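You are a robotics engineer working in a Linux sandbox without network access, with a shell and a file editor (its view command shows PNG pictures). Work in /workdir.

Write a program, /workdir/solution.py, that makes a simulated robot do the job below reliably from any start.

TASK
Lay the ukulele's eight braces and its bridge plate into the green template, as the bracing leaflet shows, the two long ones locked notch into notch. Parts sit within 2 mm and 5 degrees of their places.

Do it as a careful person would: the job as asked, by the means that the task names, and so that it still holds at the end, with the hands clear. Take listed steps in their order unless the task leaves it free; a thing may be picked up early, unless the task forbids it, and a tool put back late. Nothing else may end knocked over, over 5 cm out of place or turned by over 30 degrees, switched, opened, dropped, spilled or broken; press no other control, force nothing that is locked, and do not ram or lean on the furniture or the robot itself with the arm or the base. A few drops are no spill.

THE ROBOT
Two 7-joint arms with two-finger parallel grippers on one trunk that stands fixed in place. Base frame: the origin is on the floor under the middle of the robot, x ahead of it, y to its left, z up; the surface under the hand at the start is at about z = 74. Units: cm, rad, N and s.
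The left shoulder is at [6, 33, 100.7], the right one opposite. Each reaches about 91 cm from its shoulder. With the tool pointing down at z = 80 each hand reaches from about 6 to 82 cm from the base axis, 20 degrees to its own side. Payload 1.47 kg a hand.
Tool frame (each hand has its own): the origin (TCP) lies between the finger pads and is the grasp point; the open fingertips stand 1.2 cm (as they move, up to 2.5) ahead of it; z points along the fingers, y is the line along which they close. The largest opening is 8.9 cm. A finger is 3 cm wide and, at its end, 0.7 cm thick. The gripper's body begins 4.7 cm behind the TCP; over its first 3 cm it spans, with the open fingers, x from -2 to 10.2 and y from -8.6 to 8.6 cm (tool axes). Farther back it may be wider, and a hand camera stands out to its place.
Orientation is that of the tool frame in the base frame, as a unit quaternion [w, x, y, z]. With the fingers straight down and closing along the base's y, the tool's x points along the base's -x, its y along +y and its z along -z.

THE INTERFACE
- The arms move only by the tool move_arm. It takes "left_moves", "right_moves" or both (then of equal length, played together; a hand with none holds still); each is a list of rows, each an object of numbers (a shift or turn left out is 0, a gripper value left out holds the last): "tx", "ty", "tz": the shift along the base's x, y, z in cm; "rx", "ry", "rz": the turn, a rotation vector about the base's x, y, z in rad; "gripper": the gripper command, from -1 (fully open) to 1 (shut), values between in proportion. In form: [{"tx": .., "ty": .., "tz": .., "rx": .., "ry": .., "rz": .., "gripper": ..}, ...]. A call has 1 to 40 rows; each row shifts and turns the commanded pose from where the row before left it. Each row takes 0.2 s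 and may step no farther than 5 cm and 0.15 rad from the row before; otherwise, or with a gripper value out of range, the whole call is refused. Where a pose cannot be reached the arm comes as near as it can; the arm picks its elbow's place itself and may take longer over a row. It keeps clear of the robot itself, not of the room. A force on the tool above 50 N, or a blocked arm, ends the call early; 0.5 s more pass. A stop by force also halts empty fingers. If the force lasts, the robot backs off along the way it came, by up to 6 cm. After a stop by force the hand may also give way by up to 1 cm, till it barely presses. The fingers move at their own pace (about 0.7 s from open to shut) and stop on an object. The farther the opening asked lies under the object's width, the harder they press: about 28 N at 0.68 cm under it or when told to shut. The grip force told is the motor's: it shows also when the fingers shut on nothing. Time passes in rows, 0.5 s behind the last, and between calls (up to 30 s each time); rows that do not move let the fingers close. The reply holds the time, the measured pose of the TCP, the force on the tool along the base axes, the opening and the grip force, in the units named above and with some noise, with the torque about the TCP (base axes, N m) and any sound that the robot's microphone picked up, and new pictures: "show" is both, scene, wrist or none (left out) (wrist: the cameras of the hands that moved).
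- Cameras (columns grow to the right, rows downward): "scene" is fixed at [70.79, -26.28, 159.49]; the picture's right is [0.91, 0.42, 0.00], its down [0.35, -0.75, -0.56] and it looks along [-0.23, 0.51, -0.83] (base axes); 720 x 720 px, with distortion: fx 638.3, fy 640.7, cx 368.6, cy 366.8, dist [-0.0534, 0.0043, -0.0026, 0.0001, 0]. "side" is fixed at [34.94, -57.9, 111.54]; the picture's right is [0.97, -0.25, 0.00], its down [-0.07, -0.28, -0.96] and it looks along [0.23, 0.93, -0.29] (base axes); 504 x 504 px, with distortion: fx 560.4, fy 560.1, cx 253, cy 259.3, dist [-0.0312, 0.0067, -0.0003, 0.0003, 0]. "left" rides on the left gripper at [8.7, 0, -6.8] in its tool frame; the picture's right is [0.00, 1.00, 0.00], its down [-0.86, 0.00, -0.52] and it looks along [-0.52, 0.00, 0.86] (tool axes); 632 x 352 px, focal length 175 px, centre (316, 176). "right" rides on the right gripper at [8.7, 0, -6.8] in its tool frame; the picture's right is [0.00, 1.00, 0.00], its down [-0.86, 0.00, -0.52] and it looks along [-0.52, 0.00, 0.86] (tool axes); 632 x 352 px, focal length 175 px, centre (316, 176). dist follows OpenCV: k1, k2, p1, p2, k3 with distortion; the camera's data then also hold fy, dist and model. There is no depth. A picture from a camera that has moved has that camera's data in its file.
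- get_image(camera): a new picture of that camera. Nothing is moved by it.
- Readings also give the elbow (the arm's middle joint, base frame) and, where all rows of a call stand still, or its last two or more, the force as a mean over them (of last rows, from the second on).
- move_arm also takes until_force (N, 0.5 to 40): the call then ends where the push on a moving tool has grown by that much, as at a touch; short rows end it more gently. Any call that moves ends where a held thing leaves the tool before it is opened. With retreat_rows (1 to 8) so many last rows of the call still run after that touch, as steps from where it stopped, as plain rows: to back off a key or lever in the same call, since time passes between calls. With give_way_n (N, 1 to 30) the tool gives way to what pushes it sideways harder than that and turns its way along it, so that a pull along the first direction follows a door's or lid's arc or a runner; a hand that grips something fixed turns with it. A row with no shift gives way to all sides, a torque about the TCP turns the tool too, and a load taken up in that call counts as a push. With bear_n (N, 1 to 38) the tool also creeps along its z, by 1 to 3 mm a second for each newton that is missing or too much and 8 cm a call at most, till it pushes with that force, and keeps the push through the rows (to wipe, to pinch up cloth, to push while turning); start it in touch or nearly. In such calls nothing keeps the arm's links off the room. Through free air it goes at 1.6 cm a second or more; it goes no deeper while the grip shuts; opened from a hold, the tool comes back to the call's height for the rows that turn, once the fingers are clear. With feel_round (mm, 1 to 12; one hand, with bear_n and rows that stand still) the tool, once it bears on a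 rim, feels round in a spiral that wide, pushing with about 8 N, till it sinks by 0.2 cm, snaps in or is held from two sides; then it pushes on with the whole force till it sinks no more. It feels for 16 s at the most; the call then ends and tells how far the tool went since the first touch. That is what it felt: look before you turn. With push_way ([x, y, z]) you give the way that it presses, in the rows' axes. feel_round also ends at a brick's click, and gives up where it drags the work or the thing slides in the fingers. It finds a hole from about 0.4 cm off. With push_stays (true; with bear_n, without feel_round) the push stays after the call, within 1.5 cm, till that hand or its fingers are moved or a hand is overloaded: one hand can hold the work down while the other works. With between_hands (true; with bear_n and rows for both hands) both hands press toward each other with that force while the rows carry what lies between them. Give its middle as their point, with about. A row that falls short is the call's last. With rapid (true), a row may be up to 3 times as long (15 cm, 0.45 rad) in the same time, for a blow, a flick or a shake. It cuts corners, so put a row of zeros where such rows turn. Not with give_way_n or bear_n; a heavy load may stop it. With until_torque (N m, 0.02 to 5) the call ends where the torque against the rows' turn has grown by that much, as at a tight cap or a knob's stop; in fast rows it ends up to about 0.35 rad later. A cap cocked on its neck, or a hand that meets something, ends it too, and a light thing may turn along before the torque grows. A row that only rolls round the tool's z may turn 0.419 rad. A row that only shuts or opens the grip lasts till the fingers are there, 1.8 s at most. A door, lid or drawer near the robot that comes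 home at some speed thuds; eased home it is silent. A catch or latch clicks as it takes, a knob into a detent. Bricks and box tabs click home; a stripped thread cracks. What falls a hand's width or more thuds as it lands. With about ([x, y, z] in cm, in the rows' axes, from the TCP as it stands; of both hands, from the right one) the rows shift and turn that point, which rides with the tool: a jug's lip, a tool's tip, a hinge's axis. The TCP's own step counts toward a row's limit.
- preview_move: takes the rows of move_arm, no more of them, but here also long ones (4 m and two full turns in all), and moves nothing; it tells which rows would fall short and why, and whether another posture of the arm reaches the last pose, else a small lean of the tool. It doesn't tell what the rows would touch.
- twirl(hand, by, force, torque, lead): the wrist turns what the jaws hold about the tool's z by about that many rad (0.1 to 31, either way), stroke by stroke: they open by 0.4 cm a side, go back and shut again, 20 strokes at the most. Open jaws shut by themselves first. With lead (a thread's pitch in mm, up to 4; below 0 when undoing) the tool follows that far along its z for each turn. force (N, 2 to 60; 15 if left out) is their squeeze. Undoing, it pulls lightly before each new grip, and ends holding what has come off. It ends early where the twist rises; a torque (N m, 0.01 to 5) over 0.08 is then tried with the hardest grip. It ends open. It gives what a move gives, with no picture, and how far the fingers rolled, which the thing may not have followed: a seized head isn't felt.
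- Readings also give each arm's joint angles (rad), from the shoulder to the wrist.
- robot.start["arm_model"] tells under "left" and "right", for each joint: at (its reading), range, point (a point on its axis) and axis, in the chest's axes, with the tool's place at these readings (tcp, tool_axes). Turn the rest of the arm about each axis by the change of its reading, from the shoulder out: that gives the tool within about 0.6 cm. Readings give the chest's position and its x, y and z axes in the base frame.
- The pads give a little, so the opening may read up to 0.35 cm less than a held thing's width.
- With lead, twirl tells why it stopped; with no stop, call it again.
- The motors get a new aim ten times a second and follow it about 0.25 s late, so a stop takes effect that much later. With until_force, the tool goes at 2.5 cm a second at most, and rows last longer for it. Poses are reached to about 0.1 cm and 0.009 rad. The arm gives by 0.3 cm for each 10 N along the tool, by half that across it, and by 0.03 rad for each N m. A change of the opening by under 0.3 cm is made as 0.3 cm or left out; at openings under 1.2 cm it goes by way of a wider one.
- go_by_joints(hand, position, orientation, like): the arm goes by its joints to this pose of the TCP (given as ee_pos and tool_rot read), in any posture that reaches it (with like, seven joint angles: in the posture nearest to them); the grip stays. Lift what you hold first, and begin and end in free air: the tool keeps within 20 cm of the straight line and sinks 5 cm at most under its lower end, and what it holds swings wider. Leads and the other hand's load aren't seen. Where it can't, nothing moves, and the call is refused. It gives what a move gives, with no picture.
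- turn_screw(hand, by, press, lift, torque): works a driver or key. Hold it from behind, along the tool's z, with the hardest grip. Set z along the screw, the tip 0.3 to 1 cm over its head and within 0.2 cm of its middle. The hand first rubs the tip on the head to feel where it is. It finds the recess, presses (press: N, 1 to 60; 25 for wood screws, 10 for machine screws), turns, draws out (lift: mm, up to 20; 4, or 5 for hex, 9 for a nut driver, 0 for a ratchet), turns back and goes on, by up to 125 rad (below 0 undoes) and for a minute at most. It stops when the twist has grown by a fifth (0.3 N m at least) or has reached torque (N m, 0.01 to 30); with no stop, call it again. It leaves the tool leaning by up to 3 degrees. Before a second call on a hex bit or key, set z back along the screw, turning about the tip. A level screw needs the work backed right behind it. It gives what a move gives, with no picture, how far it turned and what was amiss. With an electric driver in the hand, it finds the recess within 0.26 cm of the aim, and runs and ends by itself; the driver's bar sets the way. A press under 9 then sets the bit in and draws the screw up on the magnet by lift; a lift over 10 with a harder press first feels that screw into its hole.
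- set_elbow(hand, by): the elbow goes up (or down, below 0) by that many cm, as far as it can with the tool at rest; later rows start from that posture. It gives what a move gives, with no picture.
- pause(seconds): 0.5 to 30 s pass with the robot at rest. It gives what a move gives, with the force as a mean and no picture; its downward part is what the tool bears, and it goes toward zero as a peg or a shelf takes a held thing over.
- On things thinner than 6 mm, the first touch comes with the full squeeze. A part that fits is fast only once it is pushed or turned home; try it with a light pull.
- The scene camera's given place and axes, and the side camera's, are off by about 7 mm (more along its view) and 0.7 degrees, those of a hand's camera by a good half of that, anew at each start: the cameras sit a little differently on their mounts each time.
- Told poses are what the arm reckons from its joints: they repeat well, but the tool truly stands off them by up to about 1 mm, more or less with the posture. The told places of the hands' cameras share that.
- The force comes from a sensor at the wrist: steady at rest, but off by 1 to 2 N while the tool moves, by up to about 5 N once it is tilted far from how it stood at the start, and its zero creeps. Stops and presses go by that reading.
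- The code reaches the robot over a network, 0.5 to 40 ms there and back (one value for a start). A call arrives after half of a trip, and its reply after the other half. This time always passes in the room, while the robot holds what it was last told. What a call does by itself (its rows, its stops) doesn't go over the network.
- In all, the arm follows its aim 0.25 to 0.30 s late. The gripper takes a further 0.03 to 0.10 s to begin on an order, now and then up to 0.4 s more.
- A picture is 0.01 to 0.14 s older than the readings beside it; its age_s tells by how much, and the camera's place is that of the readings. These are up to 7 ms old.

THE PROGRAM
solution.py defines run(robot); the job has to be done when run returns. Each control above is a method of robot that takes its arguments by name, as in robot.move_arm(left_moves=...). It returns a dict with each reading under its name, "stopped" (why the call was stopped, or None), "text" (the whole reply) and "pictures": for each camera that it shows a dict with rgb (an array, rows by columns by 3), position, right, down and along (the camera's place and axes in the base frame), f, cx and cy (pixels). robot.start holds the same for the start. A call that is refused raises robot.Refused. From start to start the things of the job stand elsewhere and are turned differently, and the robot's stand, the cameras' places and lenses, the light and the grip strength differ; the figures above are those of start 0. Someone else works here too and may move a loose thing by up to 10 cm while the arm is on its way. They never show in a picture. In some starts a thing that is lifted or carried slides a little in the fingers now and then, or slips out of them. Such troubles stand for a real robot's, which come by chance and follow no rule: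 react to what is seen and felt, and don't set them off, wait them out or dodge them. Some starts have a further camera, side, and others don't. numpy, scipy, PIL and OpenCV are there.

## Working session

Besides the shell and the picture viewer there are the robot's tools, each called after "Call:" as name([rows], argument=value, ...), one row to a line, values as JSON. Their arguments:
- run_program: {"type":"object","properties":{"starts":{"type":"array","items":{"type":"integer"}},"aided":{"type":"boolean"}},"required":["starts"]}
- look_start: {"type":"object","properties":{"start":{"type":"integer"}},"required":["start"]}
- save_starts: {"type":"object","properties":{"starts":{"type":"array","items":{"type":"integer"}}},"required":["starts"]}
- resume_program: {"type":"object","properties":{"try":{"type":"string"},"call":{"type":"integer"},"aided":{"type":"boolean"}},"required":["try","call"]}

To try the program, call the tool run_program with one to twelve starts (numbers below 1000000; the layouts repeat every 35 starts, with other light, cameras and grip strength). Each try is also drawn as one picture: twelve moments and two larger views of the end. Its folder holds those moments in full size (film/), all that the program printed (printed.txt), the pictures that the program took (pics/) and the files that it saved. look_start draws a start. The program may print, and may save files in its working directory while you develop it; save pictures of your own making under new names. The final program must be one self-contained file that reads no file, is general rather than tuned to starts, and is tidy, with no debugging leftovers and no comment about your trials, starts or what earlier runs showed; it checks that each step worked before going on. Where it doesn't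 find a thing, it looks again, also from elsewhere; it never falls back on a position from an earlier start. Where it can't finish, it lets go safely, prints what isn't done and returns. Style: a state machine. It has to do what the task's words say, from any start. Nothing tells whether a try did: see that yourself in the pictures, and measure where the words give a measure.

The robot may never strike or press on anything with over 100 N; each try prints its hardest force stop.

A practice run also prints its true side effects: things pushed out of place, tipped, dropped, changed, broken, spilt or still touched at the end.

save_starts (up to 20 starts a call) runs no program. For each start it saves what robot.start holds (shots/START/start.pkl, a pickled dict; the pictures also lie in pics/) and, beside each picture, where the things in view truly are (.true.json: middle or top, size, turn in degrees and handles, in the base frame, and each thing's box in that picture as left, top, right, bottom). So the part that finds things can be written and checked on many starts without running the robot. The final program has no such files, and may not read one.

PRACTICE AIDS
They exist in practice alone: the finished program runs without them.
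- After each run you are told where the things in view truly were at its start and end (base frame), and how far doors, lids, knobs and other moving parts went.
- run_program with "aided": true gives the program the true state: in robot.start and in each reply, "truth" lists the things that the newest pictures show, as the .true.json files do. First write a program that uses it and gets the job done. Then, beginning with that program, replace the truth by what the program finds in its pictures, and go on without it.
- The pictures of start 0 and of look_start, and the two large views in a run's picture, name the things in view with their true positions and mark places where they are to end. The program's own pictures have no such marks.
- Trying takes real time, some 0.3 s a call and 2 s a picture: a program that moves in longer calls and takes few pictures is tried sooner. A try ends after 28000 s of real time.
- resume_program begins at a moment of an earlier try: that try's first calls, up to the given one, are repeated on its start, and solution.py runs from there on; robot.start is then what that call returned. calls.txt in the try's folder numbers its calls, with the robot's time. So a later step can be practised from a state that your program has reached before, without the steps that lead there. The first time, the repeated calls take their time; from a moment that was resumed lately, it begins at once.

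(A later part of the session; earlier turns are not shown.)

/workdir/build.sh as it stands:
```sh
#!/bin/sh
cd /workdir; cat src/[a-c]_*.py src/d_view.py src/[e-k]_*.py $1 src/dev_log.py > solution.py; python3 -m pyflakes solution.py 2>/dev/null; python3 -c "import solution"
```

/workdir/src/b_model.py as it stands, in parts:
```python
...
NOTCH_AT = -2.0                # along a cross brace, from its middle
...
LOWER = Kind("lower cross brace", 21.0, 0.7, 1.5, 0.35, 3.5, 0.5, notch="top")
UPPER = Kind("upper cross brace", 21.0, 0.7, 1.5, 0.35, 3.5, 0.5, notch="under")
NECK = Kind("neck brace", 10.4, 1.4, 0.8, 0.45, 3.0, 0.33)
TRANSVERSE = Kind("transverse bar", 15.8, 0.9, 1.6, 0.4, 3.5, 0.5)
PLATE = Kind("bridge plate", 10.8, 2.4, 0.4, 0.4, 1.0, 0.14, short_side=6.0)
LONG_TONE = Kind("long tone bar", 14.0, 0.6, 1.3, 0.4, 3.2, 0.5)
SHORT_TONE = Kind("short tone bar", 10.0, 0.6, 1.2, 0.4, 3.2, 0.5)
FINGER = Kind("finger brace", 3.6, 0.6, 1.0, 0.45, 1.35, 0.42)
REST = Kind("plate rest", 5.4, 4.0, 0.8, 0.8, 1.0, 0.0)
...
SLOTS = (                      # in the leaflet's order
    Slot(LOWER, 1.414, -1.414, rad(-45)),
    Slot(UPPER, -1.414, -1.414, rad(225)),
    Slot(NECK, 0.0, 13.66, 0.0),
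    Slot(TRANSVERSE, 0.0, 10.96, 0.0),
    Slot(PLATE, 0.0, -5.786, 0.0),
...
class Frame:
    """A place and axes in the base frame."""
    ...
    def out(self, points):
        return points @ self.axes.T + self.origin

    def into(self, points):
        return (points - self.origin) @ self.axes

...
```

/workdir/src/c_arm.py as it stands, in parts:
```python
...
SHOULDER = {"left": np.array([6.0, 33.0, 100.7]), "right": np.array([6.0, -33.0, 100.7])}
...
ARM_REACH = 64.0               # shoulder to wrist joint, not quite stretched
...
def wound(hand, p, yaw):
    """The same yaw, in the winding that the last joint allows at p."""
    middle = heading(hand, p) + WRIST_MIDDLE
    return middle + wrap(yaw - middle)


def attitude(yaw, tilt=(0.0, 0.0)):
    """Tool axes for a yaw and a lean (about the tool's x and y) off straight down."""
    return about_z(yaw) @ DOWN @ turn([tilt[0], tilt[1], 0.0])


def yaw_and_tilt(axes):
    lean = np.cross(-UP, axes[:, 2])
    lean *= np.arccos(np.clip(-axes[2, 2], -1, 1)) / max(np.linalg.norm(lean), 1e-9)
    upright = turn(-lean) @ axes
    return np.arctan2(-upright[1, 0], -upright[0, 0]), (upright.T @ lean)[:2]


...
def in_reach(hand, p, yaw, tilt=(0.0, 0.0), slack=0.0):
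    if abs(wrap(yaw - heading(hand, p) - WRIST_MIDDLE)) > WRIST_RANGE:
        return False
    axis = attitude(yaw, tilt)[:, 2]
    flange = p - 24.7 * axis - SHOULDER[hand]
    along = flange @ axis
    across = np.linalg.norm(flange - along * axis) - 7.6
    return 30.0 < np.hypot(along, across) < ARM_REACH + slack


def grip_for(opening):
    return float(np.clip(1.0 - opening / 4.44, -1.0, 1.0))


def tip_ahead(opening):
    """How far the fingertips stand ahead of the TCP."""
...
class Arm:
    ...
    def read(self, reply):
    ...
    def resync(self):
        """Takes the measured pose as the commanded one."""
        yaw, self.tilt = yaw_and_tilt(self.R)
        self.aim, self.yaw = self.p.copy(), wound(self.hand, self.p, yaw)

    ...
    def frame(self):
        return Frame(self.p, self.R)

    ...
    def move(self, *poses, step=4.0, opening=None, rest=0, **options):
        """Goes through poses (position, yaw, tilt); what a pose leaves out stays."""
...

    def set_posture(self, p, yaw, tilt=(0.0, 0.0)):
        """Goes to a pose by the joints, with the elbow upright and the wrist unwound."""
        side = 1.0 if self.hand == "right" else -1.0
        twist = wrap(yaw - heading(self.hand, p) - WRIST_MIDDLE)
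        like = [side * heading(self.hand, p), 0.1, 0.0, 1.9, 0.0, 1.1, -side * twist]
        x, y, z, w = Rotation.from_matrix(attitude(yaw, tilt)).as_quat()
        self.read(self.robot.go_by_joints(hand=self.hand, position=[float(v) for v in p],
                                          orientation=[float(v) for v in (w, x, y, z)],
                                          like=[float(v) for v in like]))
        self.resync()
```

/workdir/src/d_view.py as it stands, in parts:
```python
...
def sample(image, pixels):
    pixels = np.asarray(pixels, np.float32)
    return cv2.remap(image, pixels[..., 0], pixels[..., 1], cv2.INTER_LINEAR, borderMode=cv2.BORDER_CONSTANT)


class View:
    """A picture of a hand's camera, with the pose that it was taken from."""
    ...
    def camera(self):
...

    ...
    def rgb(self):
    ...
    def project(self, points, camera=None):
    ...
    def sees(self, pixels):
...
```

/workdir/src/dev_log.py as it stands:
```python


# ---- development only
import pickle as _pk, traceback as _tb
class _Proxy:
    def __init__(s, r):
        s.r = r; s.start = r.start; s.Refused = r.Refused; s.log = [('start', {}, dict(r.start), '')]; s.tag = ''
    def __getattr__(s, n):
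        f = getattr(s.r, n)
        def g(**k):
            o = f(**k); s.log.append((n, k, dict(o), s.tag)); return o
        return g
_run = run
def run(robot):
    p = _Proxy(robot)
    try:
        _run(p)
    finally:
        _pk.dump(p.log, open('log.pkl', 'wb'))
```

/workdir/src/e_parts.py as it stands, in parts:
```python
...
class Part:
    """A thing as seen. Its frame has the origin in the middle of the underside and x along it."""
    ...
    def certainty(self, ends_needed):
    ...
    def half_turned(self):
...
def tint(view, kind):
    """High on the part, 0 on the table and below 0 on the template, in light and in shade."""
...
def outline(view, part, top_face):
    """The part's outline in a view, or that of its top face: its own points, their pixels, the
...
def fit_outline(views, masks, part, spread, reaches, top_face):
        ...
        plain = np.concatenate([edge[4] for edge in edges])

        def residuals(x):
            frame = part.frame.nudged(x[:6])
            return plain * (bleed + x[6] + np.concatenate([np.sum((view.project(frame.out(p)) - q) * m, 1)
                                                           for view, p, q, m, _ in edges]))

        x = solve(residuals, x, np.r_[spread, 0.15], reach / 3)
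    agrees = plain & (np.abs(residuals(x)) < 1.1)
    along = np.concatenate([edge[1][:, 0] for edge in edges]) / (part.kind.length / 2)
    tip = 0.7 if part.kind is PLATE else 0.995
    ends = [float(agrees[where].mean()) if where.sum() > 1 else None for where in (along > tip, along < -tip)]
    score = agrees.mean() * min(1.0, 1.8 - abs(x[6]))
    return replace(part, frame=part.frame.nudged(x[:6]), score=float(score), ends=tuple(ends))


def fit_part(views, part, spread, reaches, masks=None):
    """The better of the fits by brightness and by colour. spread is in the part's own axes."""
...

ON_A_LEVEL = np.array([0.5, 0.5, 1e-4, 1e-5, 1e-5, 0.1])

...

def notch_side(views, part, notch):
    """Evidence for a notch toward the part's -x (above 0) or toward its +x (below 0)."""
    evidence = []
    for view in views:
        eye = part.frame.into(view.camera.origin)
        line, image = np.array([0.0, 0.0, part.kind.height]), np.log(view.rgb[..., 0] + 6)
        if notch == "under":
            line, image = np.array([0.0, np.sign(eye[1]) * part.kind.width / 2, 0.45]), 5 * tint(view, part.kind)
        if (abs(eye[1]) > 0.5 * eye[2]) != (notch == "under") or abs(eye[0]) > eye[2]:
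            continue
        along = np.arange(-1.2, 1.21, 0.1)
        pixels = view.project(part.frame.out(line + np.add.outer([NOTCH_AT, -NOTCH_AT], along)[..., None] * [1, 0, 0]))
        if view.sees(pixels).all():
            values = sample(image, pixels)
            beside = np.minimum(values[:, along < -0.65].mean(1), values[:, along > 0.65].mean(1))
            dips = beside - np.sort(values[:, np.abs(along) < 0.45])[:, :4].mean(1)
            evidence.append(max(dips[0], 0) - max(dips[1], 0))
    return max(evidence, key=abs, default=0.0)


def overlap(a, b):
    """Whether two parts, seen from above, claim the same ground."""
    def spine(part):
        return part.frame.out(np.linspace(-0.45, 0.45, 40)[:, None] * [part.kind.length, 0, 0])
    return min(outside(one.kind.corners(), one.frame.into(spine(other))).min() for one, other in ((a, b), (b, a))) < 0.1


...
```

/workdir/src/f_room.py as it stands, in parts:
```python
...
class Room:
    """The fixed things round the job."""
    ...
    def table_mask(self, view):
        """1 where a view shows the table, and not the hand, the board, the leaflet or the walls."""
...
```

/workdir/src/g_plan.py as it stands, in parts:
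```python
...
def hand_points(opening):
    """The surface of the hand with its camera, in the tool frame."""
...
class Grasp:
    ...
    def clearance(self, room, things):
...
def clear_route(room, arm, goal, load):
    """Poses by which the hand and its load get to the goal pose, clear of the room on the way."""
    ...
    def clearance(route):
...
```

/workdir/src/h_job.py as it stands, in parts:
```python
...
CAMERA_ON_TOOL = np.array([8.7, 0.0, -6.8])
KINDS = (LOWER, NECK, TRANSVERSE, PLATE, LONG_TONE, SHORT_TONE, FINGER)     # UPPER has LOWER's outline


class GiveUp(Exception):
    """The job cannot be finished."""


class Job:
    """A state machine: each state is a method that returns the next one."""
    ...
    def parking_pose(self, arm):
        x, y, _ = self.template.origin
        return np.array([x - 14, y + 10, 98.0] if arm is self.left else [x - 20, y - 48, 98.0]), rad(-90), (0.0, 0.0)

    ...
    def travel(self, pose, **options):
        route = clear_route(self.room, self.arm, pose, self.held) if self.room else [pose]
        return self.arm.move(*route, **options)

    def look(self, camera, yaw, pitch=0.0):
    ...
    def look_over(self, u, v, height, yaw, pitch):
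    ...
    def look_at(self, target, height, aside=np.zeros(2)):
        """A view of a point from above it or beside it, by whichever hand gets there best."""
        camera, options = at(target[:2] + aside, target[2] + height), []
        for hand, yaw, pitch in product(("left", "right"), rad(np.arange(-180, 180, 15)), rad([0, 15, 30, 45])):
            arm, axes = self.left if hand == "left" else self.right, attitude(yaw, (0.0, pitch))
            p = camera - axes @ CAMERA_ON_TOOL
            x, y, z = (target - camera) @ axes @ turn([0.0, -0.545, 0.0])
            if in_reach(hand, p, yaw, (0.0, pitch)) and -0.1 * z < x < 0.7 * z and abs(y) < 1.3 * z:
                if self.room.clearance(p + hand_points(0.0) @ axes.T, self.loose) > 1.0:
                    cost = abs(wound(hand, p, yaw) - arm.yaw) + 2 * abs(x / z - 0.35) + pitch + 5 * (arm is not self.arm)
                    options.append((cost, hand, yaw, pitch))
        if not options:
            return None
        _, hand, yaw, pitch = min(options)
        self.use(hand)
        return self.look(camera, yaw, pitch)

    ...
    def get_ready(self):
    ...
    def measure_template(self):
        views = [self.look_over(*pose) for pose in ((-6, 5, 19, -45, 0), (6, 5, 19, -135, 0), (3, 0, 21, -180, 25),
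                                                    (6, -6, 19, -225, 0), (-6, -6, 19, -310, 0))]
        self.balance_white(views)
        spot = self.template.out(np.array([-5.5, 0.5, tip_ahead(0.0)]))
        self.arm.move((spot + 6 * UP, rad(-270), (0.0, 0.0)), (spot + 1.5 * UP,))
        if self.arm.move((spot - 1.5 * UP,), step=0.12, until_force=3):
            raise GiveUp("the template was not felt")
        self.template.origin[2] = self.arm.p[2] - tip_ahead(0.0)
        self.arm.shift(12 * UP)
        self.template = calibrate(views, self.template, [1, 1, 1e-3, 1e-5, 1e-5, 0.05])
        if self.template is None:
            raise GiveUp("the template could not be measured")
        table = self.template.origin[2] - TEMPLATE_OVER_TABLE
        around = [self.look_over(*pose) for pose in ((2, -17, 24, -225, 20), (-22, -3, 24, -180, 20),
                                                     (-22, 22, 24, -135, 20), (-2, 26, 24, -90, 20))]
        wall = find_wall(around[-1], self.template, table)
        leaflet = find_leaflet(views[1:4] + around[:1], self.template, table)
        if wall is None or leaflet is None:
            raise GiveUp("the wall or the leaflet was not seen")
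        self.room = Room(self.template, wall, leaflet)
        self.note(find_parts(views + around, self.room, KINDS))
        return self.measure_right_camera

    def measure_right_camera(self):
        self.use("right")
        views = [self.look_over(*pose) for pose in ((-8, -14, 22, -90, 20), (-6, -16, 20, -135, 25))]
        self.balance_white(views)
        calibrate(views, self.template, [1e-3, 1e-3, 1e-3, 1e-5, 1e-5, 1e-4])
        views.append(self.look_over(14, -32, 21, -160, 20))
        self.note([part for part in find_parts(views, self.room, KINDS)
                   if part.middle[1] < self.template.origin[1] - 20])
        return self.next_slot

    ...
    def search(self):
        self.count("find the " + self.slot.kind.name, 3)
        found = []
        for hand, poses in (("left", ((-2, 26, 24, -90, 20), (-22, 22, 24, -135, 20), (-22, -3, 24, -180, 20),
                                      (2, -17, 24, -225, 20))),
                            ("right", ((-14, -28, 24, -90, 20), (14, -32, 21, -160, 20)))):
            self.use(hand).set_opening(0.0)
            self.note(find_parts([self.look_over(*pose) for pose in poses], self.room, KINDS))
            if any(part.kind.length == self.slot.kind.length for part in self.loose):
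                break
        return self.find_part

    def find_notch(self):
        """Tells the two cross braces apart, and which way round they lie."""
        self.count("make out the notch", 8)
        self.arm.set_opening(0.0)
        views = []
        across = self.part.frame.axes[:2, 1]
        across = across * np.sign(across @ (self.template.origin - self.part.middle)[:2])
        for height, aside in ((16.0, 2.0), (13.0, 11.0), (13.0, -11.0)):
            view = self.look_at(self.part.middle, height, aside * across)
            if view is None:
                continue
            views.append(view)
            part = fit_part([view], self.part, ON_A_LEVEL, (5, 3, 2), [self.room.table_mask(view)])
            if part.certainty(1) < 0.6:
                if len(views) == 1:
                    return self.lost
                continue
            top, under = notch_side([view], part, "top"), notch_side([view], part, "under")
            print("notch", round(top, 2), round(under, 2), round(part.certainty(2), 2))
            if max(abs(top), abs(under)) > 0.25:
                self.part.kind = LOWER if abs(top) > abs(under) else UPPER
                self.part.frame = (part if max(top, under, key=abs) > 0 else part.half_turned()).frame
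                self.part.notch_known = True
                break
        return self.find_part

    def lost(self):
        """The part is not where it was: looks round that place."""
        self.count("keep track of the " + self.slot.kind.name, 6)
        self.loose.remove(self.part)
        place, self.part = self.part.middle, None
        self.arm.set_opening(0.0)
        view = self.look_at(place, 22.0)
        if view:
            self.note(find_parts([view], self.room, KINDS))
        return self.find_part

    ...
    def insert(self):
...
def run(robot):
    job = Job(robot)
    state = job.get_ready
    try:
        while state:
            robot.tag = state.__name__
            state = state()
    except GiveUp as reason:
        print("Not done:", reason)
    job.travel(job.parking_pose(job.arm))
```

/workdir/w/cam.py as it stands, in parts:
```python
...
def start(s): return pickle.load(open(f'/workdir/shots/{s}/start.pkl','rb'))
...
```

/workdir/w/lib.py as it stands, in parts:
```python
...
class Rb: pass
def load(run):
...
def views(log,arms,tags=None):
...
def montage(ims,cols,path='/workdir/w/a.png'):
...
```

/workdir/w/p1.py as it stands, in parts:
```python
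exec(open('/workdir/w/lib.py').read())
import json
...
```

```bash
cd /workdir; cat > w/pics.py <<'E'
# usage: pics.py run tag[,tag] [first] [count] [cols]
exec(open('/workdir/w/lib.py').read())
log,A=load(sys.argv[1]); tags=sys.argv[2].split(','); a=int(sys.argv[3]) if len(sys.argv)>3 else 0; n=int(sys.argv[4]) if len(sys.argv)>4 else 6
V=views(log,A,tags)[a:a+n]; ims=[]
for v in V:
    im=np.clip(v.raw*1.2,0,255).astype(np.uint8); cv2.putText(im,f'{v.index} {v.tag}',(5,345),0,.5,(255,0,0)); ims.append(im)
    print(v.index,v.tool.origin,np.degrees(yaw_and_tilt(v.tool.axes)[0]).round(),np.degrees(yaw_and_tilt(v.tool.axes)[1]).round(),log[v.index][2][v.arm.hand+'_elbow'])
montage(ims,int(sys.argv[5]) if len(sys.argv)>5 else 2)
E
python3 w/pics.py 010_start1 find_notch 0 4; cp w/a.png w/b.png;  python3 w/pics.py 010_start0 find_notch,approach 0 6; python3 - <<'E'
import pickle
for r in ('010_start1',):
    for i,(n,k,o,t) in enumerate(pickle.load(open(f'/workdir/runs/{r}/log.pkl','rb'))[:30]): print(i,t,n,o['left_ee_pos'],o['left_elbow'],(o.get('stopped') or '')[:50])
E
```

```text
23 [60.57 46.48 81.99] -90.0 [ 0. 15.] [25.91, 21.51, 119.6]
24 [55.4  45.99 82.15] -159.0 [-0.  5.] [20.79, 29.3, 126.32]
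26 [54.77 49.86 81.91] -150.0 [ 0. 15.] [20.1, 29.4, 126.69]
27 [54.46 48.84 82.03] -159.0 [ 0. 12.] [19.71, 30.01, 126.91]
23 [50.95 46.85 81.9 ] -90.0 [ 0. 15.] [19.59, 22.12, 124.78]
24 [43.27 44.64 80.95] -180.0 [ 0. -0.] [12.4, 32.8, 129.81]
26 [44.28 53.61 81.93] -180.0 [ 0. 15.] [13.22, 33.59, 129.61]
30 [62.43 43.02 81.89] -180.0 [-0. 15.] [23.79, 25.9, 123.51]
39 [44.72 53.86 84.55] 148.0 [-0.  1.] [10.2, 40.99, 129.08]
40 [46.34 54.03 84.06] 157.0 [0. 1.] [11.09, 42.71, 128.38]
0  start [40.74, 42.59, 109.14] [3.11, 23.21, 128.7] 
1 get_ready go_by_joints [40.76, 42.57, 109.13] [3.11, 23.21, 128.7] 
2 get_ready move_arm [40.75, 42.57, 109.13] [3.11, 23.21, 128.7] 
3 get_ready go_by_joints [48.26, 35.98, 98.02] [6.6, 32.69, 130.51] 
4 get_ready move_arm [48.26, 35.98, 98.01] [6.6, 32.69, 130.51] 
5 measure_template move_arm [62.41, 24.81, 88.45] [22.5, 31.9, 125.49] 
6 measure_template move_arm [62.02, 24.85, 88.44] [22.59, 33.79, 125.4] 
7 measure_template move_arm [60.11, 26.05, 87.39] [16.29, 33.8, 128.6] 
8 measure_template move_arm [62.06, 26.19, 88.45] [22.99, 36.89, 124.8] 
9 measure_template move_arm [61.82, 26.75, 88.48] [23.1, 40.28, 124.01] 
10 measure_template move_arm [56.66, 26.55, 80.22] [22.49, 38.9, 124.79] 
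11 measure_template move_arm [56.74, 26.58, 78.73] [23.19, 39.13, 124.2] stopped in row 15 (left hand): the force on the to
12 measure_template move_arm [56.73, 26.65, 90.69] [17.61, 36.7, 127.79] 
13 measure_template move_arm [59.83, 12.92, 90.94] [18.59, 34.39, 127.61] 
14 measure_template move_arm [34.2, 22.82, 90.83] [-15.32, 25.7, 120.19] 
15 measure_template move_arm [35.9, 43.69, 90.87] [-4.39, 16.71, 123.3] 
16 measure_template move_arm [60.07, 45.99, 90.89] [22.5, 20.32, 122.0] 
17 measure_right_camera move_arm [48.06, 35.8, 98.01] [8.3, 21.21, 127.99] 
18 measure_right_camera move_arm [48.06, 35.8, 98.01] [8.3, 21.21, 127.99] 
19 measure_right_camera move_arm [48.06, 35.79, 98.0] [8.3, 21.21, 127.99] 
20 measure_right_camera move_arm [48.07, 35.78, 98.01] [8.31, 21.28, 127.99] 
21 find_notch move_arm [48.06, 35.78, 98.0] [8.31, 21.28, 127.99] 
22 find_notch move_arm [48.06, 35.78, 98.0] [8.31, 21.28, 127.99] 
23 find_notch move_arm [60.57, 46.48, 81.99] [25.91, 21.51, 119.6] 
24 find_notch move_arm [55.4, 45.99, 82.15] [20.79, 29.3, 126.32] stopped in row 13 (left hand): the arm was blocked
25 find_notch move_arm [55.39, 46.01, 82.13] [20.8, 29.29, 126.22] 
26 find_notch move_arm [54.77, 49.86, 81.91] [20.1, 29.4, 126.69] 
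27 find_notch move_arm [54.46, 48.84, 82.03] [19.71, 30.01, 126.91] stopped in row 4 (left hand): the arm was blocked 
28 find_notch move_arm [54.46, 48.8, 82.04] [19.81, 29.99, 126.89] 
29 find_notch move_arm [54.55, 49.03, 82.03] [19.78, 29.59, 126.91] stopped in row 3 (left hand): the arm was blocked 
```

View /workdir/w/a.png

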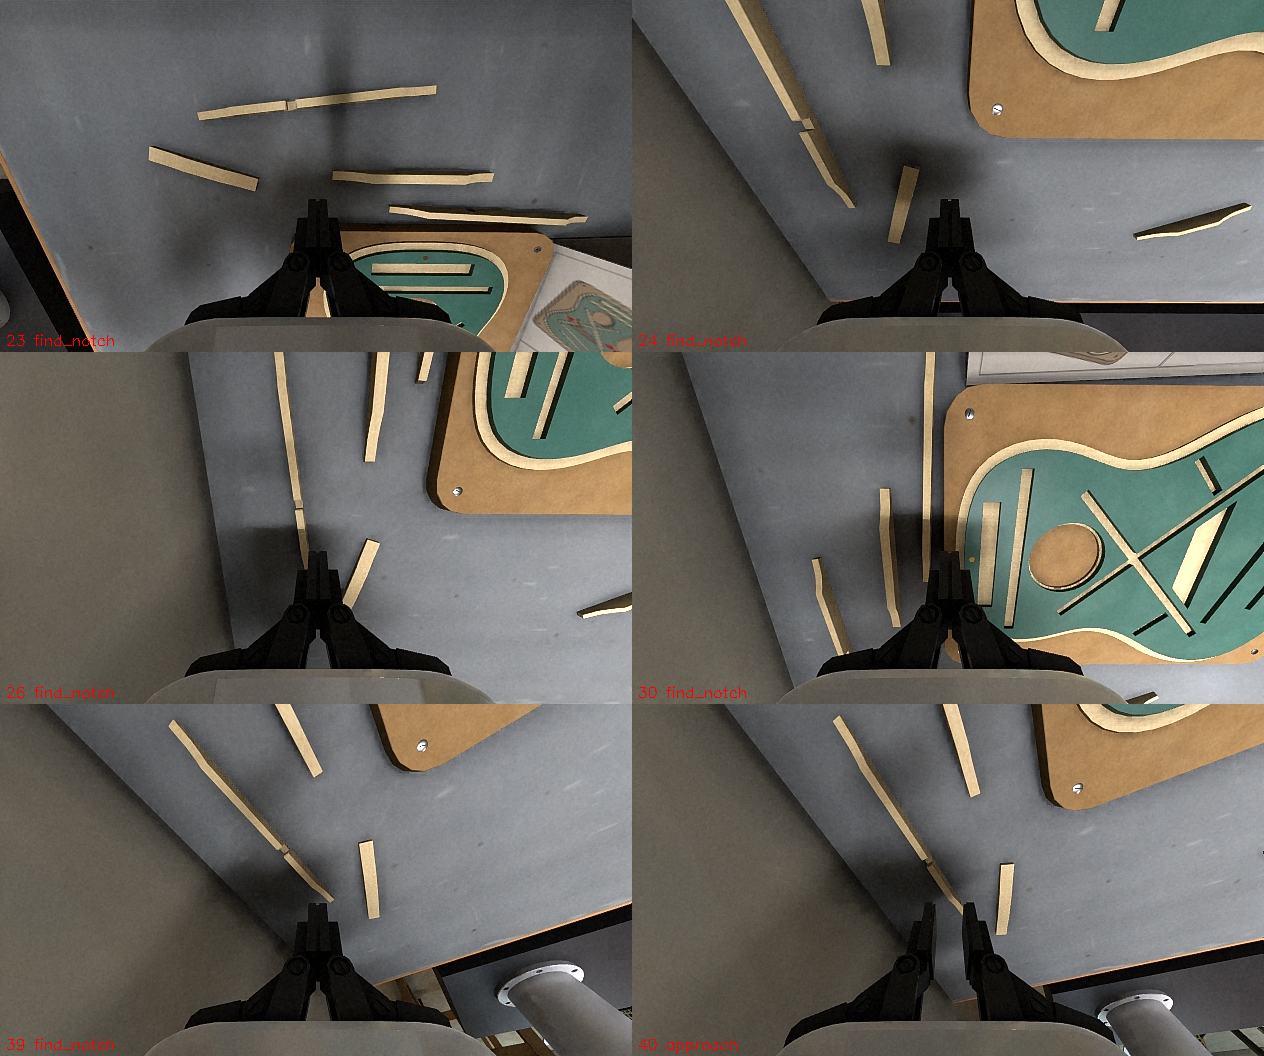

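```bash
cd /workdir; python3 - <<'E'
import pickle
for r in ('010_start1','010_start0'):
    for i,(n,k,o,t) in enumerate(pickle.load(open(f'/workdir/runs/{r}/log.pkl','rb'))):
        if o.get('stopped') and 'blocked' in o['stopped']: print(r[-1],i,o['left_ee_pos'],o['left_elbow'],o['left_joint angles'],o['left_ft_force'],(o.get('stopped') or '')[26:170] if i<26 else '')
E
ls runs/010_start1/film
```

```text
1 24 [55.4, 45.99, 82.15] [20.79, 29.3, 126.32] [-2.656, -0.396, 2.382, 2.143, 0.433, 0.653, -0.187] [-0.2, -0.2, 0.0] nd): the arm was blocked (upper arm on something outside); the commanded pose is now the measured one
1 27 [54.46, 48.84, 82.03] [19.71, 30.01, 126.91] [-2.663, -0.349, 2.365, 2.257, 0.496, 0.463, -0.297] [-0.1, -0.1, -0.1] 
1 29 [54.55, 49.03, 82.03] [19.78, 29.59, 126.91] [-2.634, -0.358, 2.337, 2.258, 0.496, 0.454, -0.262] [-0.2, -0.1, -0.2] 
1 30 [54.22, 48.42, 82.09] [19.59, 29.99, 127.0] [-2.658, -0.346, 2.358, 2.25, 0.49, 0.497, -0.358] [0.0, -0.4, 0.3] 
1 32 [54.34, 48.53, 82.11] [19.59, 30.11, 127.0] [-2.662, -0.346, 2.361, 2.251, 0.499, 0.487, -0.377] [0.0, -0.2, 0.0] 
1 33 [54.25, 47.77, 82.07] [19.59, 30.11, 127.0] [-2.665, -0.342, 2.37, 2.241, 0.489, 0.522, -0.443] [-0.2, -0.2, -0.2] 
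1 35 [54.35, 48.1, 82.22] [19.59, 30.11, 127.0] [-2.665, -0.342, 2.367, 2.244, 0.504, 0.506, -0.457] [-0.1, 0.1, 0.3] 
1 36 [54.11, 47.88, 82.18] [19.7, 30.11, 127.0] [-2.662, -0.347, 2.36, 2.232, 0.497, 0.545, -0.506] [-0.1, -0.2, -0.1] 
1 38 [54.31, 48.31, 82.19] [19.69, 30.1, 126.99] [-2.667, -0.347, 2.36, 2.239, 0.532, 0.518, -0.522] [-0.1, -0.1, 0.0] 
1 39 [54.23, 48.09, 82.18] [19.69, 30.1, 126.99] [-2.662, -0.349, 2.356, 2.234, 0.534, 0.534, -0.557] [-0.4, -0.4, 0.0] 
1 41 [54.4, 48.85, 82.09] [19.79, 30.12, 126.91] [-2.667, -0.354, 2.354, 2.248, 0.585, 0.489, -0.564] [-0.1, -0.3, 0.0] 
1 42 [54.2, 48.45, 82.09] [19.79, 30.0, 126.9] [-2.662, -0.356, 2.349, 2.236, 0.567, 0.527, -0.609] [-0.1, -0.2, -0.1] 
1 44 [54.2, 49.65, 81.99] [20.01, 30.0, 126.78] [-2.667, -0.361, 2.34, 2.25, 0.625, 0.482, -0.614] [0.0, -0.2, -0.1] 
1 45 [52.68, 45.97, 81.29] [20.59, 29.51, 126.4] [-2.658, -0.389, 2.363, 2.159, 0.405, 0.74, -0.829] [-0.4, -0.5, 0.3] 
1 46 [52.53, 46.03, 81.6] [20.4, 29.5, 126.51] [-2.649, -0.379, 2.354, 2.162, 0.398, 0.744, -0.826] [-0.1, -0.1, 0.0] 
0 39 [44.72, 53.86, 84.55] [10.2, 40.99, 129.08] [-1.644, 0.188, 1.148, 2.33, -0.223, 0.735, -0.89] [0.0, -0.3, 0.3] 
0 40 [46.34, 54.03, 84.06] [11.09, 42.71, 128.38] [-1.511, 0.257, 1.04, 2.278, -0.316, 0.742, -0.649] [0.1, 0.2, 0.4] 
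0 41 [46.89, 54.09, 83.9] [12.0, 41.9, 128.51] [-1.374, 0.234, 0.911, 2.267, -0.283, 0.728, -0.623] [0.2, 0.1, 0.4] 
0 42 [48.05, 54.66, 82.25] [13.61, 42.8, 127.78] [-1.199, 0.283, 0.737, 2.239, -0.326, 0.682, -0.588] [-0.2, 0.1, 0.5] 
0 43 [49.12, 55.12, 81.98] [14.8, 42.81, 127.39] [-1.072, 0.3, 0.614, 2.197, -0.3, 0.684, -0.607] [0.0, 0.3, 0.1] 
0 66 [42.5, 43.72, 90.64] [-0.78, 45.51, 126.9] [0.778, -0.59, -0.906, 2.616, -0.986, 0.937, 1.539] [1.0, -0.5, 0.4] 
0 67 [40.4, 38.75, 90.64] [-3.41, 46.3, 125.6] [0.731, -0.695, -0.764, 2.735, -0.972, 0.929, 1.405] [0.8, -0.6, 0.3] 
0 70 [55.22, 23.58, 89.25] [15.2, 44.8, 126.38] [1.878, -0.48, -1.679, 2.253, -0.585, 0.663, -0.093] [-1.0, 0.5, 0.6] 
0 71 [51.4, 30.83, 86.96] [11.6, 45.2, 127.31] [1.597, -0.438, -1.564, 2.375, -0.579, 0.679, -0.094] [-0.6, 0.2, 0.5] 
0 72 [51.34, 30.74, 87.64] [11.21, 45.29, 127.29] [1.566, -0.44, -1.524, 2.372, -0.572, 0.7, -0.101] [-0.4, 0.1, 0.6] 
00_0s.png
01_6s.png
02_18s.png
03_26s.png
04_33s.png
05_45s.png
06_53s.png
07_64s.png
08_70s.png
09_76s.png
10_87s.png
11_87s.png
```

View /workdir/runs/010_start1/film.png

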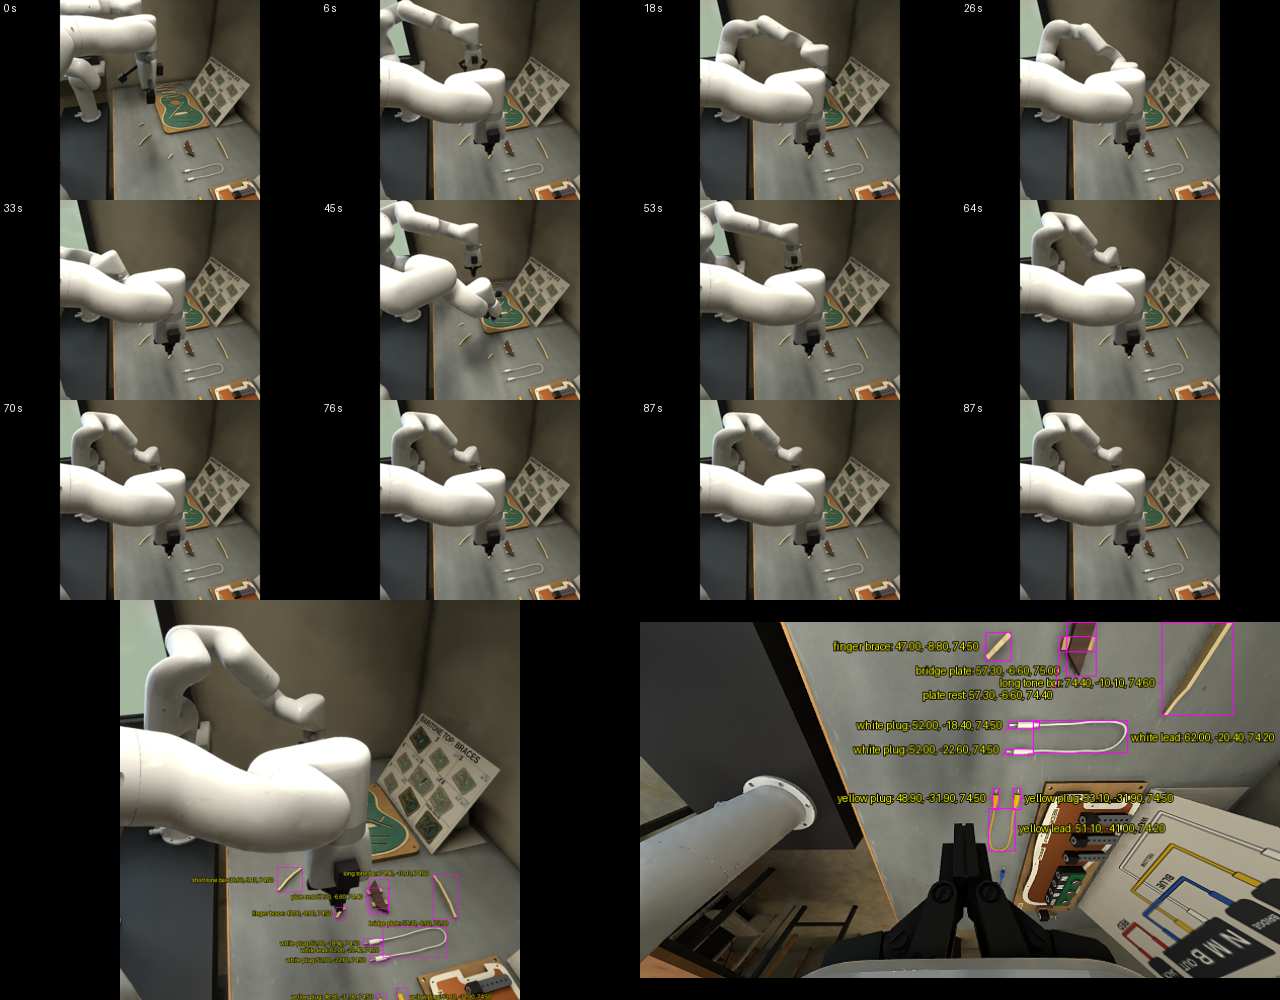

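```bash
cd /workdir; python3 - <<'E'
import sys; sys.path.insert(0,'w')
from cam import *
c=start(0)['pictures']['scene']
def ray(u,v):
    K=np.array([[c['f'],0,c['cx']],[0,c['fy'],c['cy']],[0,0,1]]); x,y=cv2.undistortPoints(np.array([[[u,v]]],float),K,np.array(c['dist']))[0,0]
    return x*np.array(c['right'])+y*np.array(c['down'])+np.array(c['along'])
o=np.array(c['position'])
def hit(u,v,k,val): r=ray(u,v); return (o+r*(val-o[k])/r[k]).round(1)
print('table corner',hit(330,187,2,74)); a=hit(316,77,1,64.65); print('sill at wall',a, 'front',hit(250,131,2,a[2]), 'front left',hit(0,72,2,a[2]),'frame',hit(298,68,1,64.65))
s=start(0); print({k:(np.round(v,3).tolist() if k!='joints' else 0) for k,v in s['arm_model']['left'].items() if k!='joints'} if isinstance(s['arm_model']['left'],dict) else '')
for h in('left','right'):
    for j in s['arm_model'][h]['joints']: print(h,j)
print([k for k in s])
E
```

```text
table corner [21.8 61.4 74. ]
sill at wall [18.6 64.6 95. ] front [15.9 46.6 95. ] front left [-35.4  43.1  95. ] frame [15.  64.6 95.8]Traceback (most recent call last):
  File "<stdin>", line 10, in <module>
    return _wrapfunc(a, 'round', decimals=decimals, out=out)
    return _wrapit(obj, method, *args, **kwds)
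    result = getattr(arr, method)(*args, **kwds)
numpy._core._exceptions._UFuncOutputCastingError: Cannot cast ufunc 'multiply' output from dtype('float64') to dtype('bool') with casting rule 'same_kind'
```

```bash
cd /workdir; python3 - <<'E'
import sys; sys.path.insert(0,'w')
from cam import *
s=start(0); print(str(s['arm_model']['left'])[:1500]); print(str(s['arm_model']['right'])[:500]); print([k for k in s])
for i in range(0,35,5): print(start(i)['chest position'],start(i)['chest axes'][0])
E
```

```text
{'at': [-0.63495, -0.26599, 0.40143, 2.13244, 0.10804, 1.25681, 2.86094], 'range': [[-3.05433, 3.05433], [-2.02458, 2.05949], [-3.05433, 3.05433], [-0.05236, 3.15905], [-3.05433, 3.05433], [-1.65806, 3.10669], [-3.05433, 3.05433]], 'point': [[6.0, 33.0, 0.0], [6.0, 33.0, 0.0], [-0.2, 28.43, 28.27], [4.77, 29.55, 29.54], [38.59, 38.4, 26.29], [38.59, 38.4, 26.29], [45.9, 40.5, 16.58]], 'axis': [[0.0, 0.0, -1.0], [-0.5932, 0.8051, 0.0], [0.2117, 0.1559, -0.9648], [-0.2426, 0.9647, 0.1027], [-0.9141, -0.2627, 0.309], [-0.2762, 0.9611, 0.0001], [0.0002, -0.0001, 1.0]], 'slides': [False, False, False, False, False, False, False], 'tcp': [45.89, 40.5, 1.6], 'tool_axes': [[-1.0, 0.0009, 0.0002], [0.0009, 1.0, 0.0001], [-0.0002, 0.0001, -1.0]]}
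{'at': [0.50388, 0.09495, 0.15533, 1.77151, -0.01501, 1.27863, -2.47662], 'range': [[-3.05433, 3.05433], [-2.02458, 2.05949], [-3.05433, 3.05433], [-0.05236, 3.15905], [-3.05433, 3.05433], [-1.65806, 3.10669], [-3.05433, 3.05433]], 'point': [[6.0, -33.0, 0.0], [6.0, -33.0, 0.0], [8.43, -31.66, 29.17], [12.56, -28.45, 28.68], [40.24, -6.99, 26.15], [40.24, -6.99, 26.15], [46.21, -2.33, 16.43]], 'axis': [[0.0, 0.0, 1.0], [-0.4828, 0.8758, 0.0], [0.083, 0.0458, 0.9955], [-0.6119, 0.7908, 0.0147], [
['stopped', 'text', 'time', 'left_ee_pos', 'left_tool_rot', 'left_ft_force', 'left_ft_torque', 'left_opening', 'left_grasp_force', 'left_joint angles', 'left_elbow', 'right_ee_pos', 'right_tool_rot', 'right_ft_force', 'right_ft_torque', 'right_opening', 'right_grasp_force', 'right_joint angles', 'right_elbow', 'chest position', 'chest axes', 'pictures', 'arm_model']
[-0.01, -0.0, 100.69] [1.0, 0.0004, 0.0]
[0.0, 0.0, 100.69] [1.0, 0.0, 0.0]
[-0.01, -0.0, 100.69] [1.0, 0.0, 0.0]
[-0.01, -0.01, 100.68] [1.0, 0.0, 0.0]
[0.01, 0.0, 100.69] [1.0, 0.0, 0.0]
[-0.02, 0.0, 100.68] [1.0, 0.0, 0.0]
[0.0, -0.01, 100.68] [1.0, 0.0, 0.0]
```

```bash
cd /workdir; cat > src/dev_log.py <<'E'


# ---- development only
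import pickle as _pk
class _Proxy:
    def __init__(s, r):
        s.r = r; s.start = r.start; s.Refused = r.Refused; s.log = [('start', {}, dict(r.start), '')]; s.tag = ''; s.job = None; s.snap = {}
    def __getattr__(s, n):
        f = getattr(s.r, n)
        def g(**k):
            try:
                o = f(**k)
            except s.Refused as e:
                print('REFUSED', s.tag, n, str(e)[:150]); raise
            s.log.append((n, k, dict(o), s.tag)); s.snap[len(s.log) - 1] = _snap(s.job)
            if o.get('stopped') and 'until_force' not in k and 'bear_n' not in k: print('STOP', len(s.log) - 1, s.tag, o['stopped'][:110])
            return o
        return g
def _fr(f): return None if f is None else (f.origin.copy(), f.axes.copy())
def _pt(p): return None if p is None else (p.kind.name, _fr(p.frame))
def _snap(j):
    return dict(cam={a.hand: (a.camera_error, a.white_balance) for a in (j.left, j.right)}, template=_fr(j.template),
                room=j.room and (j.room.wall, _fr(j.room.leaflet)), part=_pt(j.part), held=_pt(j.held),
                seat=_fr(getattr(j, 'seat', None)), slot=SLOTS.index(j.slot) if j.slot else None,
                loose=[_pt(p) for p in j.loose], laid={SLOTS.index(k): _pt(p) for k, p in j.laid.items()})
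_init = Job.__init__
def _init2(self, robot):
    robot.job = self; _init(self, robot)
Job.__init__ = _init2
def _tagged(name, f):
    def g(self):
        self.robot.tag = name
        return f(self)
    return g
for _n, _f in list(vars(Job).items()):
    if callable(_f) and _f.__code__.co_argcount == 1 and _f.__code__.co_firstlineno >= Job.get_ready.__code__.co_firstlineno and _n != '__init__' and _n != 'get_ready':
        setattr(Job, _n, _tagged(_n, _f))
_run = run
def run(robot):
    p = _Proxy(robot)
    try:
        _run(p)
    finally:
        _pk.dump(p.log, open('log.pkl', 'wb')); _pk.dump(p.snap, open('snap.pkl', 'wb'))
E
cat >> w/lib.py <<'E'
KN={k.name:k for k in (LOWER,UPPER,NECK,TRANSVERSE,PLATE,LONG_TONE,SHORT_TONE,FINGER,REST)}
def moment(run,i,_c={}):
    """view, room, and beliefs at call i"""
    if run not in _c: _c.clear(); _c[run]=(load(run),pickle.load(open(f'/workdir/runs/{run}/snap.pkl','rb')))
    (log,A),S=_c[run]; s=S[i]; m=Rb(); pt=lambda p: p and Part(KN[p[0]],Frame(*p[1]))
    for h,a in A.items(): a.camera_error,a.white_balance=S[max(S)]['cam'][h]; a.read(log[i][2])
    hs=[h for h in log[i][2].get('pictures',{}) if h in A]; m.view=View(A[hs[0]]) if hs else None
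    e=S[max(S)]; m.room=Room(Frame(*e['template']),e['room'][0],Frame(*e['room'][1])); m.part,m.held=pt(s['part']),pt(s['held'])
    m.seat=s['seat'] and Frame(*s['seat']); m.slot=None if s['slot'] is None else SLOTS[s['slot']]; m.loose=[pt(p) for p in s['loose']]; m.laid={SLOTS[k]:pt(p) for k,p in s['laid'].items()}; m.reply=log[i][2]; m.log=log
    return m
def shots(run,tag):
    log=pickle.load(open(f'/workdir/runs/{run}/log.pkl','rb')); return [i for i,l in enumerate(log) if l[3]==tag and any(h in l[2].get('pictures',{}) for h in('left','right'))]
def draw(v,parts,k=3,pad=25,gain=1.2):
    im=cv2.resize(np.clip(v.rgb*gain*(.6+.4*v.clear[...,None]),0,255).astype(np.uint8),None,fx=k,fy=k,interpolation=cv2.INTER_CUBIC); Q=[]
    for p,c in zip(parts,[(255,0,0),(0,80,255),(255,0,255)]*9):
        q=outline(v,p,p.kind is not PLATE)[1]; Q.append(q)
        for a in q: cv2.circle(im,tuple(((a+.5)*k).astype(int)),0,c,-1)
    Q=np.vstack(Q); lo=np.clip(Q.min(0)-pad,0,None); hi=Q.max(0)+pad
    return im[int(lo[1]*k):int(hi[1]*k),int(lo[0]*k):int(hi[0]*k)]
E
python3 - <<'E'
p='/workdir/src/h_job.py'; s=open(p).read()
s=s.replace("            robot.tag = state.__name__\n","")
s=s.replace('''        route = clear_route(self.room, self.arm, pose, self.held) if self.room else [pose]
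        return self.arm.move(*route, **options)
''','''        """Goes to a pose through free air, and keeps the elbow from drifting toward the window."""
        arm = self.arm
        route = clear_route(self.room, arm, pose, self.held) if self.room else [(arm.aim, arm.yaw, arm.tilt), pose]
        if arm.askew() and (self.room is None or self.room.clearance(
                Frame(route[0][0], arm.R).out(hand_points(round(arm.opening, 1))), []) > 1.5):
            arm.move(route.pop(0))
            arm.set_posture(arm.aim, arm.yaw, arm.tilt)
        return arm.move(*route, **options)
''')
s=s.replace("np.array([x - 14, y + 10, 98.0] if arm is self.left else [x - 20, y - 48, 98.0])","np.array([x - 6, y + 10, 92.0] if arm is self.left else [x - 14, y - 46, 92.0])")
s=s.replace("""((2, -17, 24, -225, 20), (-22, -3, 24, -180, 20),
                                                     (-22, 22, 24, -135, 20), (-2, 26, 24, -90, 20))]""","""LEFT_SURVEY]""")
s=s.replace("""(("left", ((-2, 26, 24, -90, 20), (-22, 22, 24, -135, 20), (-22, -3, 24, -180, 20),
                                      (2, -17, 24, -225, 20))),
                            ("right", ((-14, -28, 24, -90, 20), (14, -32, 21, -160, 20)))):""","""(("left", LEFT_SURVEY[::-1]), ("right", RIGHT_SURVEY)):""")
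s=s.replace("views.append(self.look_over(14, -32, 21, -160, 20))","views += [self.look_over(*pose) for pose in RIGHT_SURVEY]")
s=s.replace('''UPPER has LOWER's outline
''','''UPPER has LOWER's outline

# Places of the camera, from the template's middle: x, y, z, and the hand's yaw and pitch in degrees.
LEFT_SURVEY = ((2, -17, 24, -225, 20), (-18, -10, 22, -90, 15), (-18, 16, 22, -90, 15), (0, 26, 22, -90, 20))
RIGHT_SURVEY = ((14, -30, 21, -160, 20), (-10, -28, 22, -90, 20))
''')
a=s.index("        views = []\n        across"); b=s.index("    def lost(")
s=s[:a]+'''        across = self.part.frame.axes[:2, 1]
        across = across * np.sign(across @ (self.template.origin - self.part.middle)[:2])
        for aside in (11.0, -11.0, -7.0):
            view = self.look_at(self.part.middle, 14.0, aside * across)
            if view is None:
                continue
            part = fit_part([view], self.part, ON_A_LEVEL, (5, 3, 2), [self.room.table_mask(view)])
            top, under = notch_side(view, part, "top"), notch_side(view, part, "under")
            print("notch", round(top, 2), round(under, 2), round(part.certainty(1), 2))
            if part.score > 0.6 and max(abs(top), abs(under)) > 0.25:
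                self.part.kind = LOWER if abs(top) > abs(under) else UPPER
                self.part.frame = (part if max(top, under, key=abs) > 0 else part.half_turned()).frame
                self.part.notch_known = True
                return self.find_part
        return self.lost

'''+s[b:]
s=s.replace("""            if in_reach(hand, p, yaw, (0.0, pitch)) and -0.1 * z < x < 0.7 * z and abs(y) < 1.3 * z:""","""            if in_reach(hand, p, yaw, (0.0, pitch)) and 0.1 * z < x < 0.7 * z and abs(y) < 1.3 * z:""")
s=s.replace("""cost = abs(wound(hand, p, yaw) - arm.yaw) + 2 * abs(x / z - 0.35) + pitch + 5 * (arm is not self.arm)
                    options.append((cost, hand, yaw, pitch))""","""cost = 0.3 * abs(wound(hand, p, yaw) - arm.yaw) + abs(x / z - 0.4) + abs(y / z) + pitch
                    options.append((cost + 5 * (arm is not self.arm), hand, yaw, pitch))""")
open(p,'w').write(s)

p='/workdir/src/c_arm.py'; s=open(p).read()
a=s.index("    axis = attitude(yaw, tilt)[:, 2]"); b=s.index("def grip_for")
s=s[:a]+'''    axis = attitude(yaw, tilt)[:, 2]
    flange = p - 24.7 * axis - SHOULDER[hand]
    across = flange - (flange @ axis) * axis
    wrist = flange - 7.6 * across / np.linalg.norm(across)
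    span = np.linalg.norm(wrist)
    if not 28.0 < span < ARM_REACH + slack:
        return False
    rise = np.arcsin(wrist[2] / span) + np.arccos(min(1.0, (span ** 2 - 346) / (59.5 * span)))
    return np.cos(rise) > -0.2                   # the upper arm does not lean far back


'''+s[b:]
s=s.replace('''    def set_posture(''','''    def askew(self):
        return abs(self.joints[2]) > 0.25

    def set_posture(''')
a=s.index("        self.read(self.robot.go_by_joints(")
s=s[:a]+'''        try:
            self.read(self.robot.go_by_joints(hand=self.hand, position=[float(v) for v in p],
                                              orientation=[float(v) for v in (w, x, y, z)],
                                              like=[float(v) for v in like]))
        except self.robot.Refused:
            return
        self.resync()


'''
open(p,'w').write(s)

p='/workdir/src/e_parts.py'; s=open(p).read()
a=s.index("def notch_side("); b=s.index("def overlap(")
s=s[:a]+'''def notch_side(view, part, notch):
    """Evidence, in a view from the side, for a notch toward the part's -x (above 0) or +x (below 0)."""
    line, image = np.array([0.0, 0.0, part.kind.height]), np.log(view.rgb[..., 0] + 6)
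    if notch == "under":
        side = np.sign(part.frame.into(view.camera.origin)[1])
        line, image = np.array([0.0, side * part.kind.width / 2, 0.4]), 5 * tint(view, part.kind)
    along = np.arange(-1.2, 1.21, 0.1)
    pixels = view.project(part.frame.out(line + np.add.outer([NOTCH_AT, -NOTCH_AT], along)[..., None] * [1, 0, 0]))
    if not view.sees(pixels).all():
        return 0.0
    values = sample(image, pixels)
    beside = np.minimum(values[:, along < -0.65].mean(1), values[:, along > 0.65].mean(1))
    dips = beside - np.sort(values[:, np.abs(along) < 0.45])[:, :4].mean(1)
    return float(max(dips[0], 0) - max(dips[1], 0))


'''+s[b:]
s=s.replace("""    agrees = plain & (np.abs(residuals(x)) < 1.1)
    along = np.concatenate([edge[1][:, 0] for edge in edges]) / (part.kind.length / 2)
    tip = 0.7 if part.kind is PLATE else 0.995
""","""    along = np.concatenate([edge[1][:, 0] for edge in edges]) / (part.kind.length / 2)
    tip = 0.7 if part.kind is PLATE else 0.995
    agrees = plain & (np.abs(residuals(x)) < np.where(np.abs(along) > tip, 2.0, 1.1))
""")
s=s.replace("ON_A_LEVEL = np.array([0.5, 0.5, 1e-4, 1e-5, 1e-5, 0.1])","ON_A_LEVEL = np.array([0.5, 0.5, 1e-4, 1e-5, 1e-5, 0.1])")
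open(p,'w').write(s)
E
sed -i 's/\[a-h\]_/[a-k]_/' w/lib.py; ./build.sh
```

```text
(no output)
```

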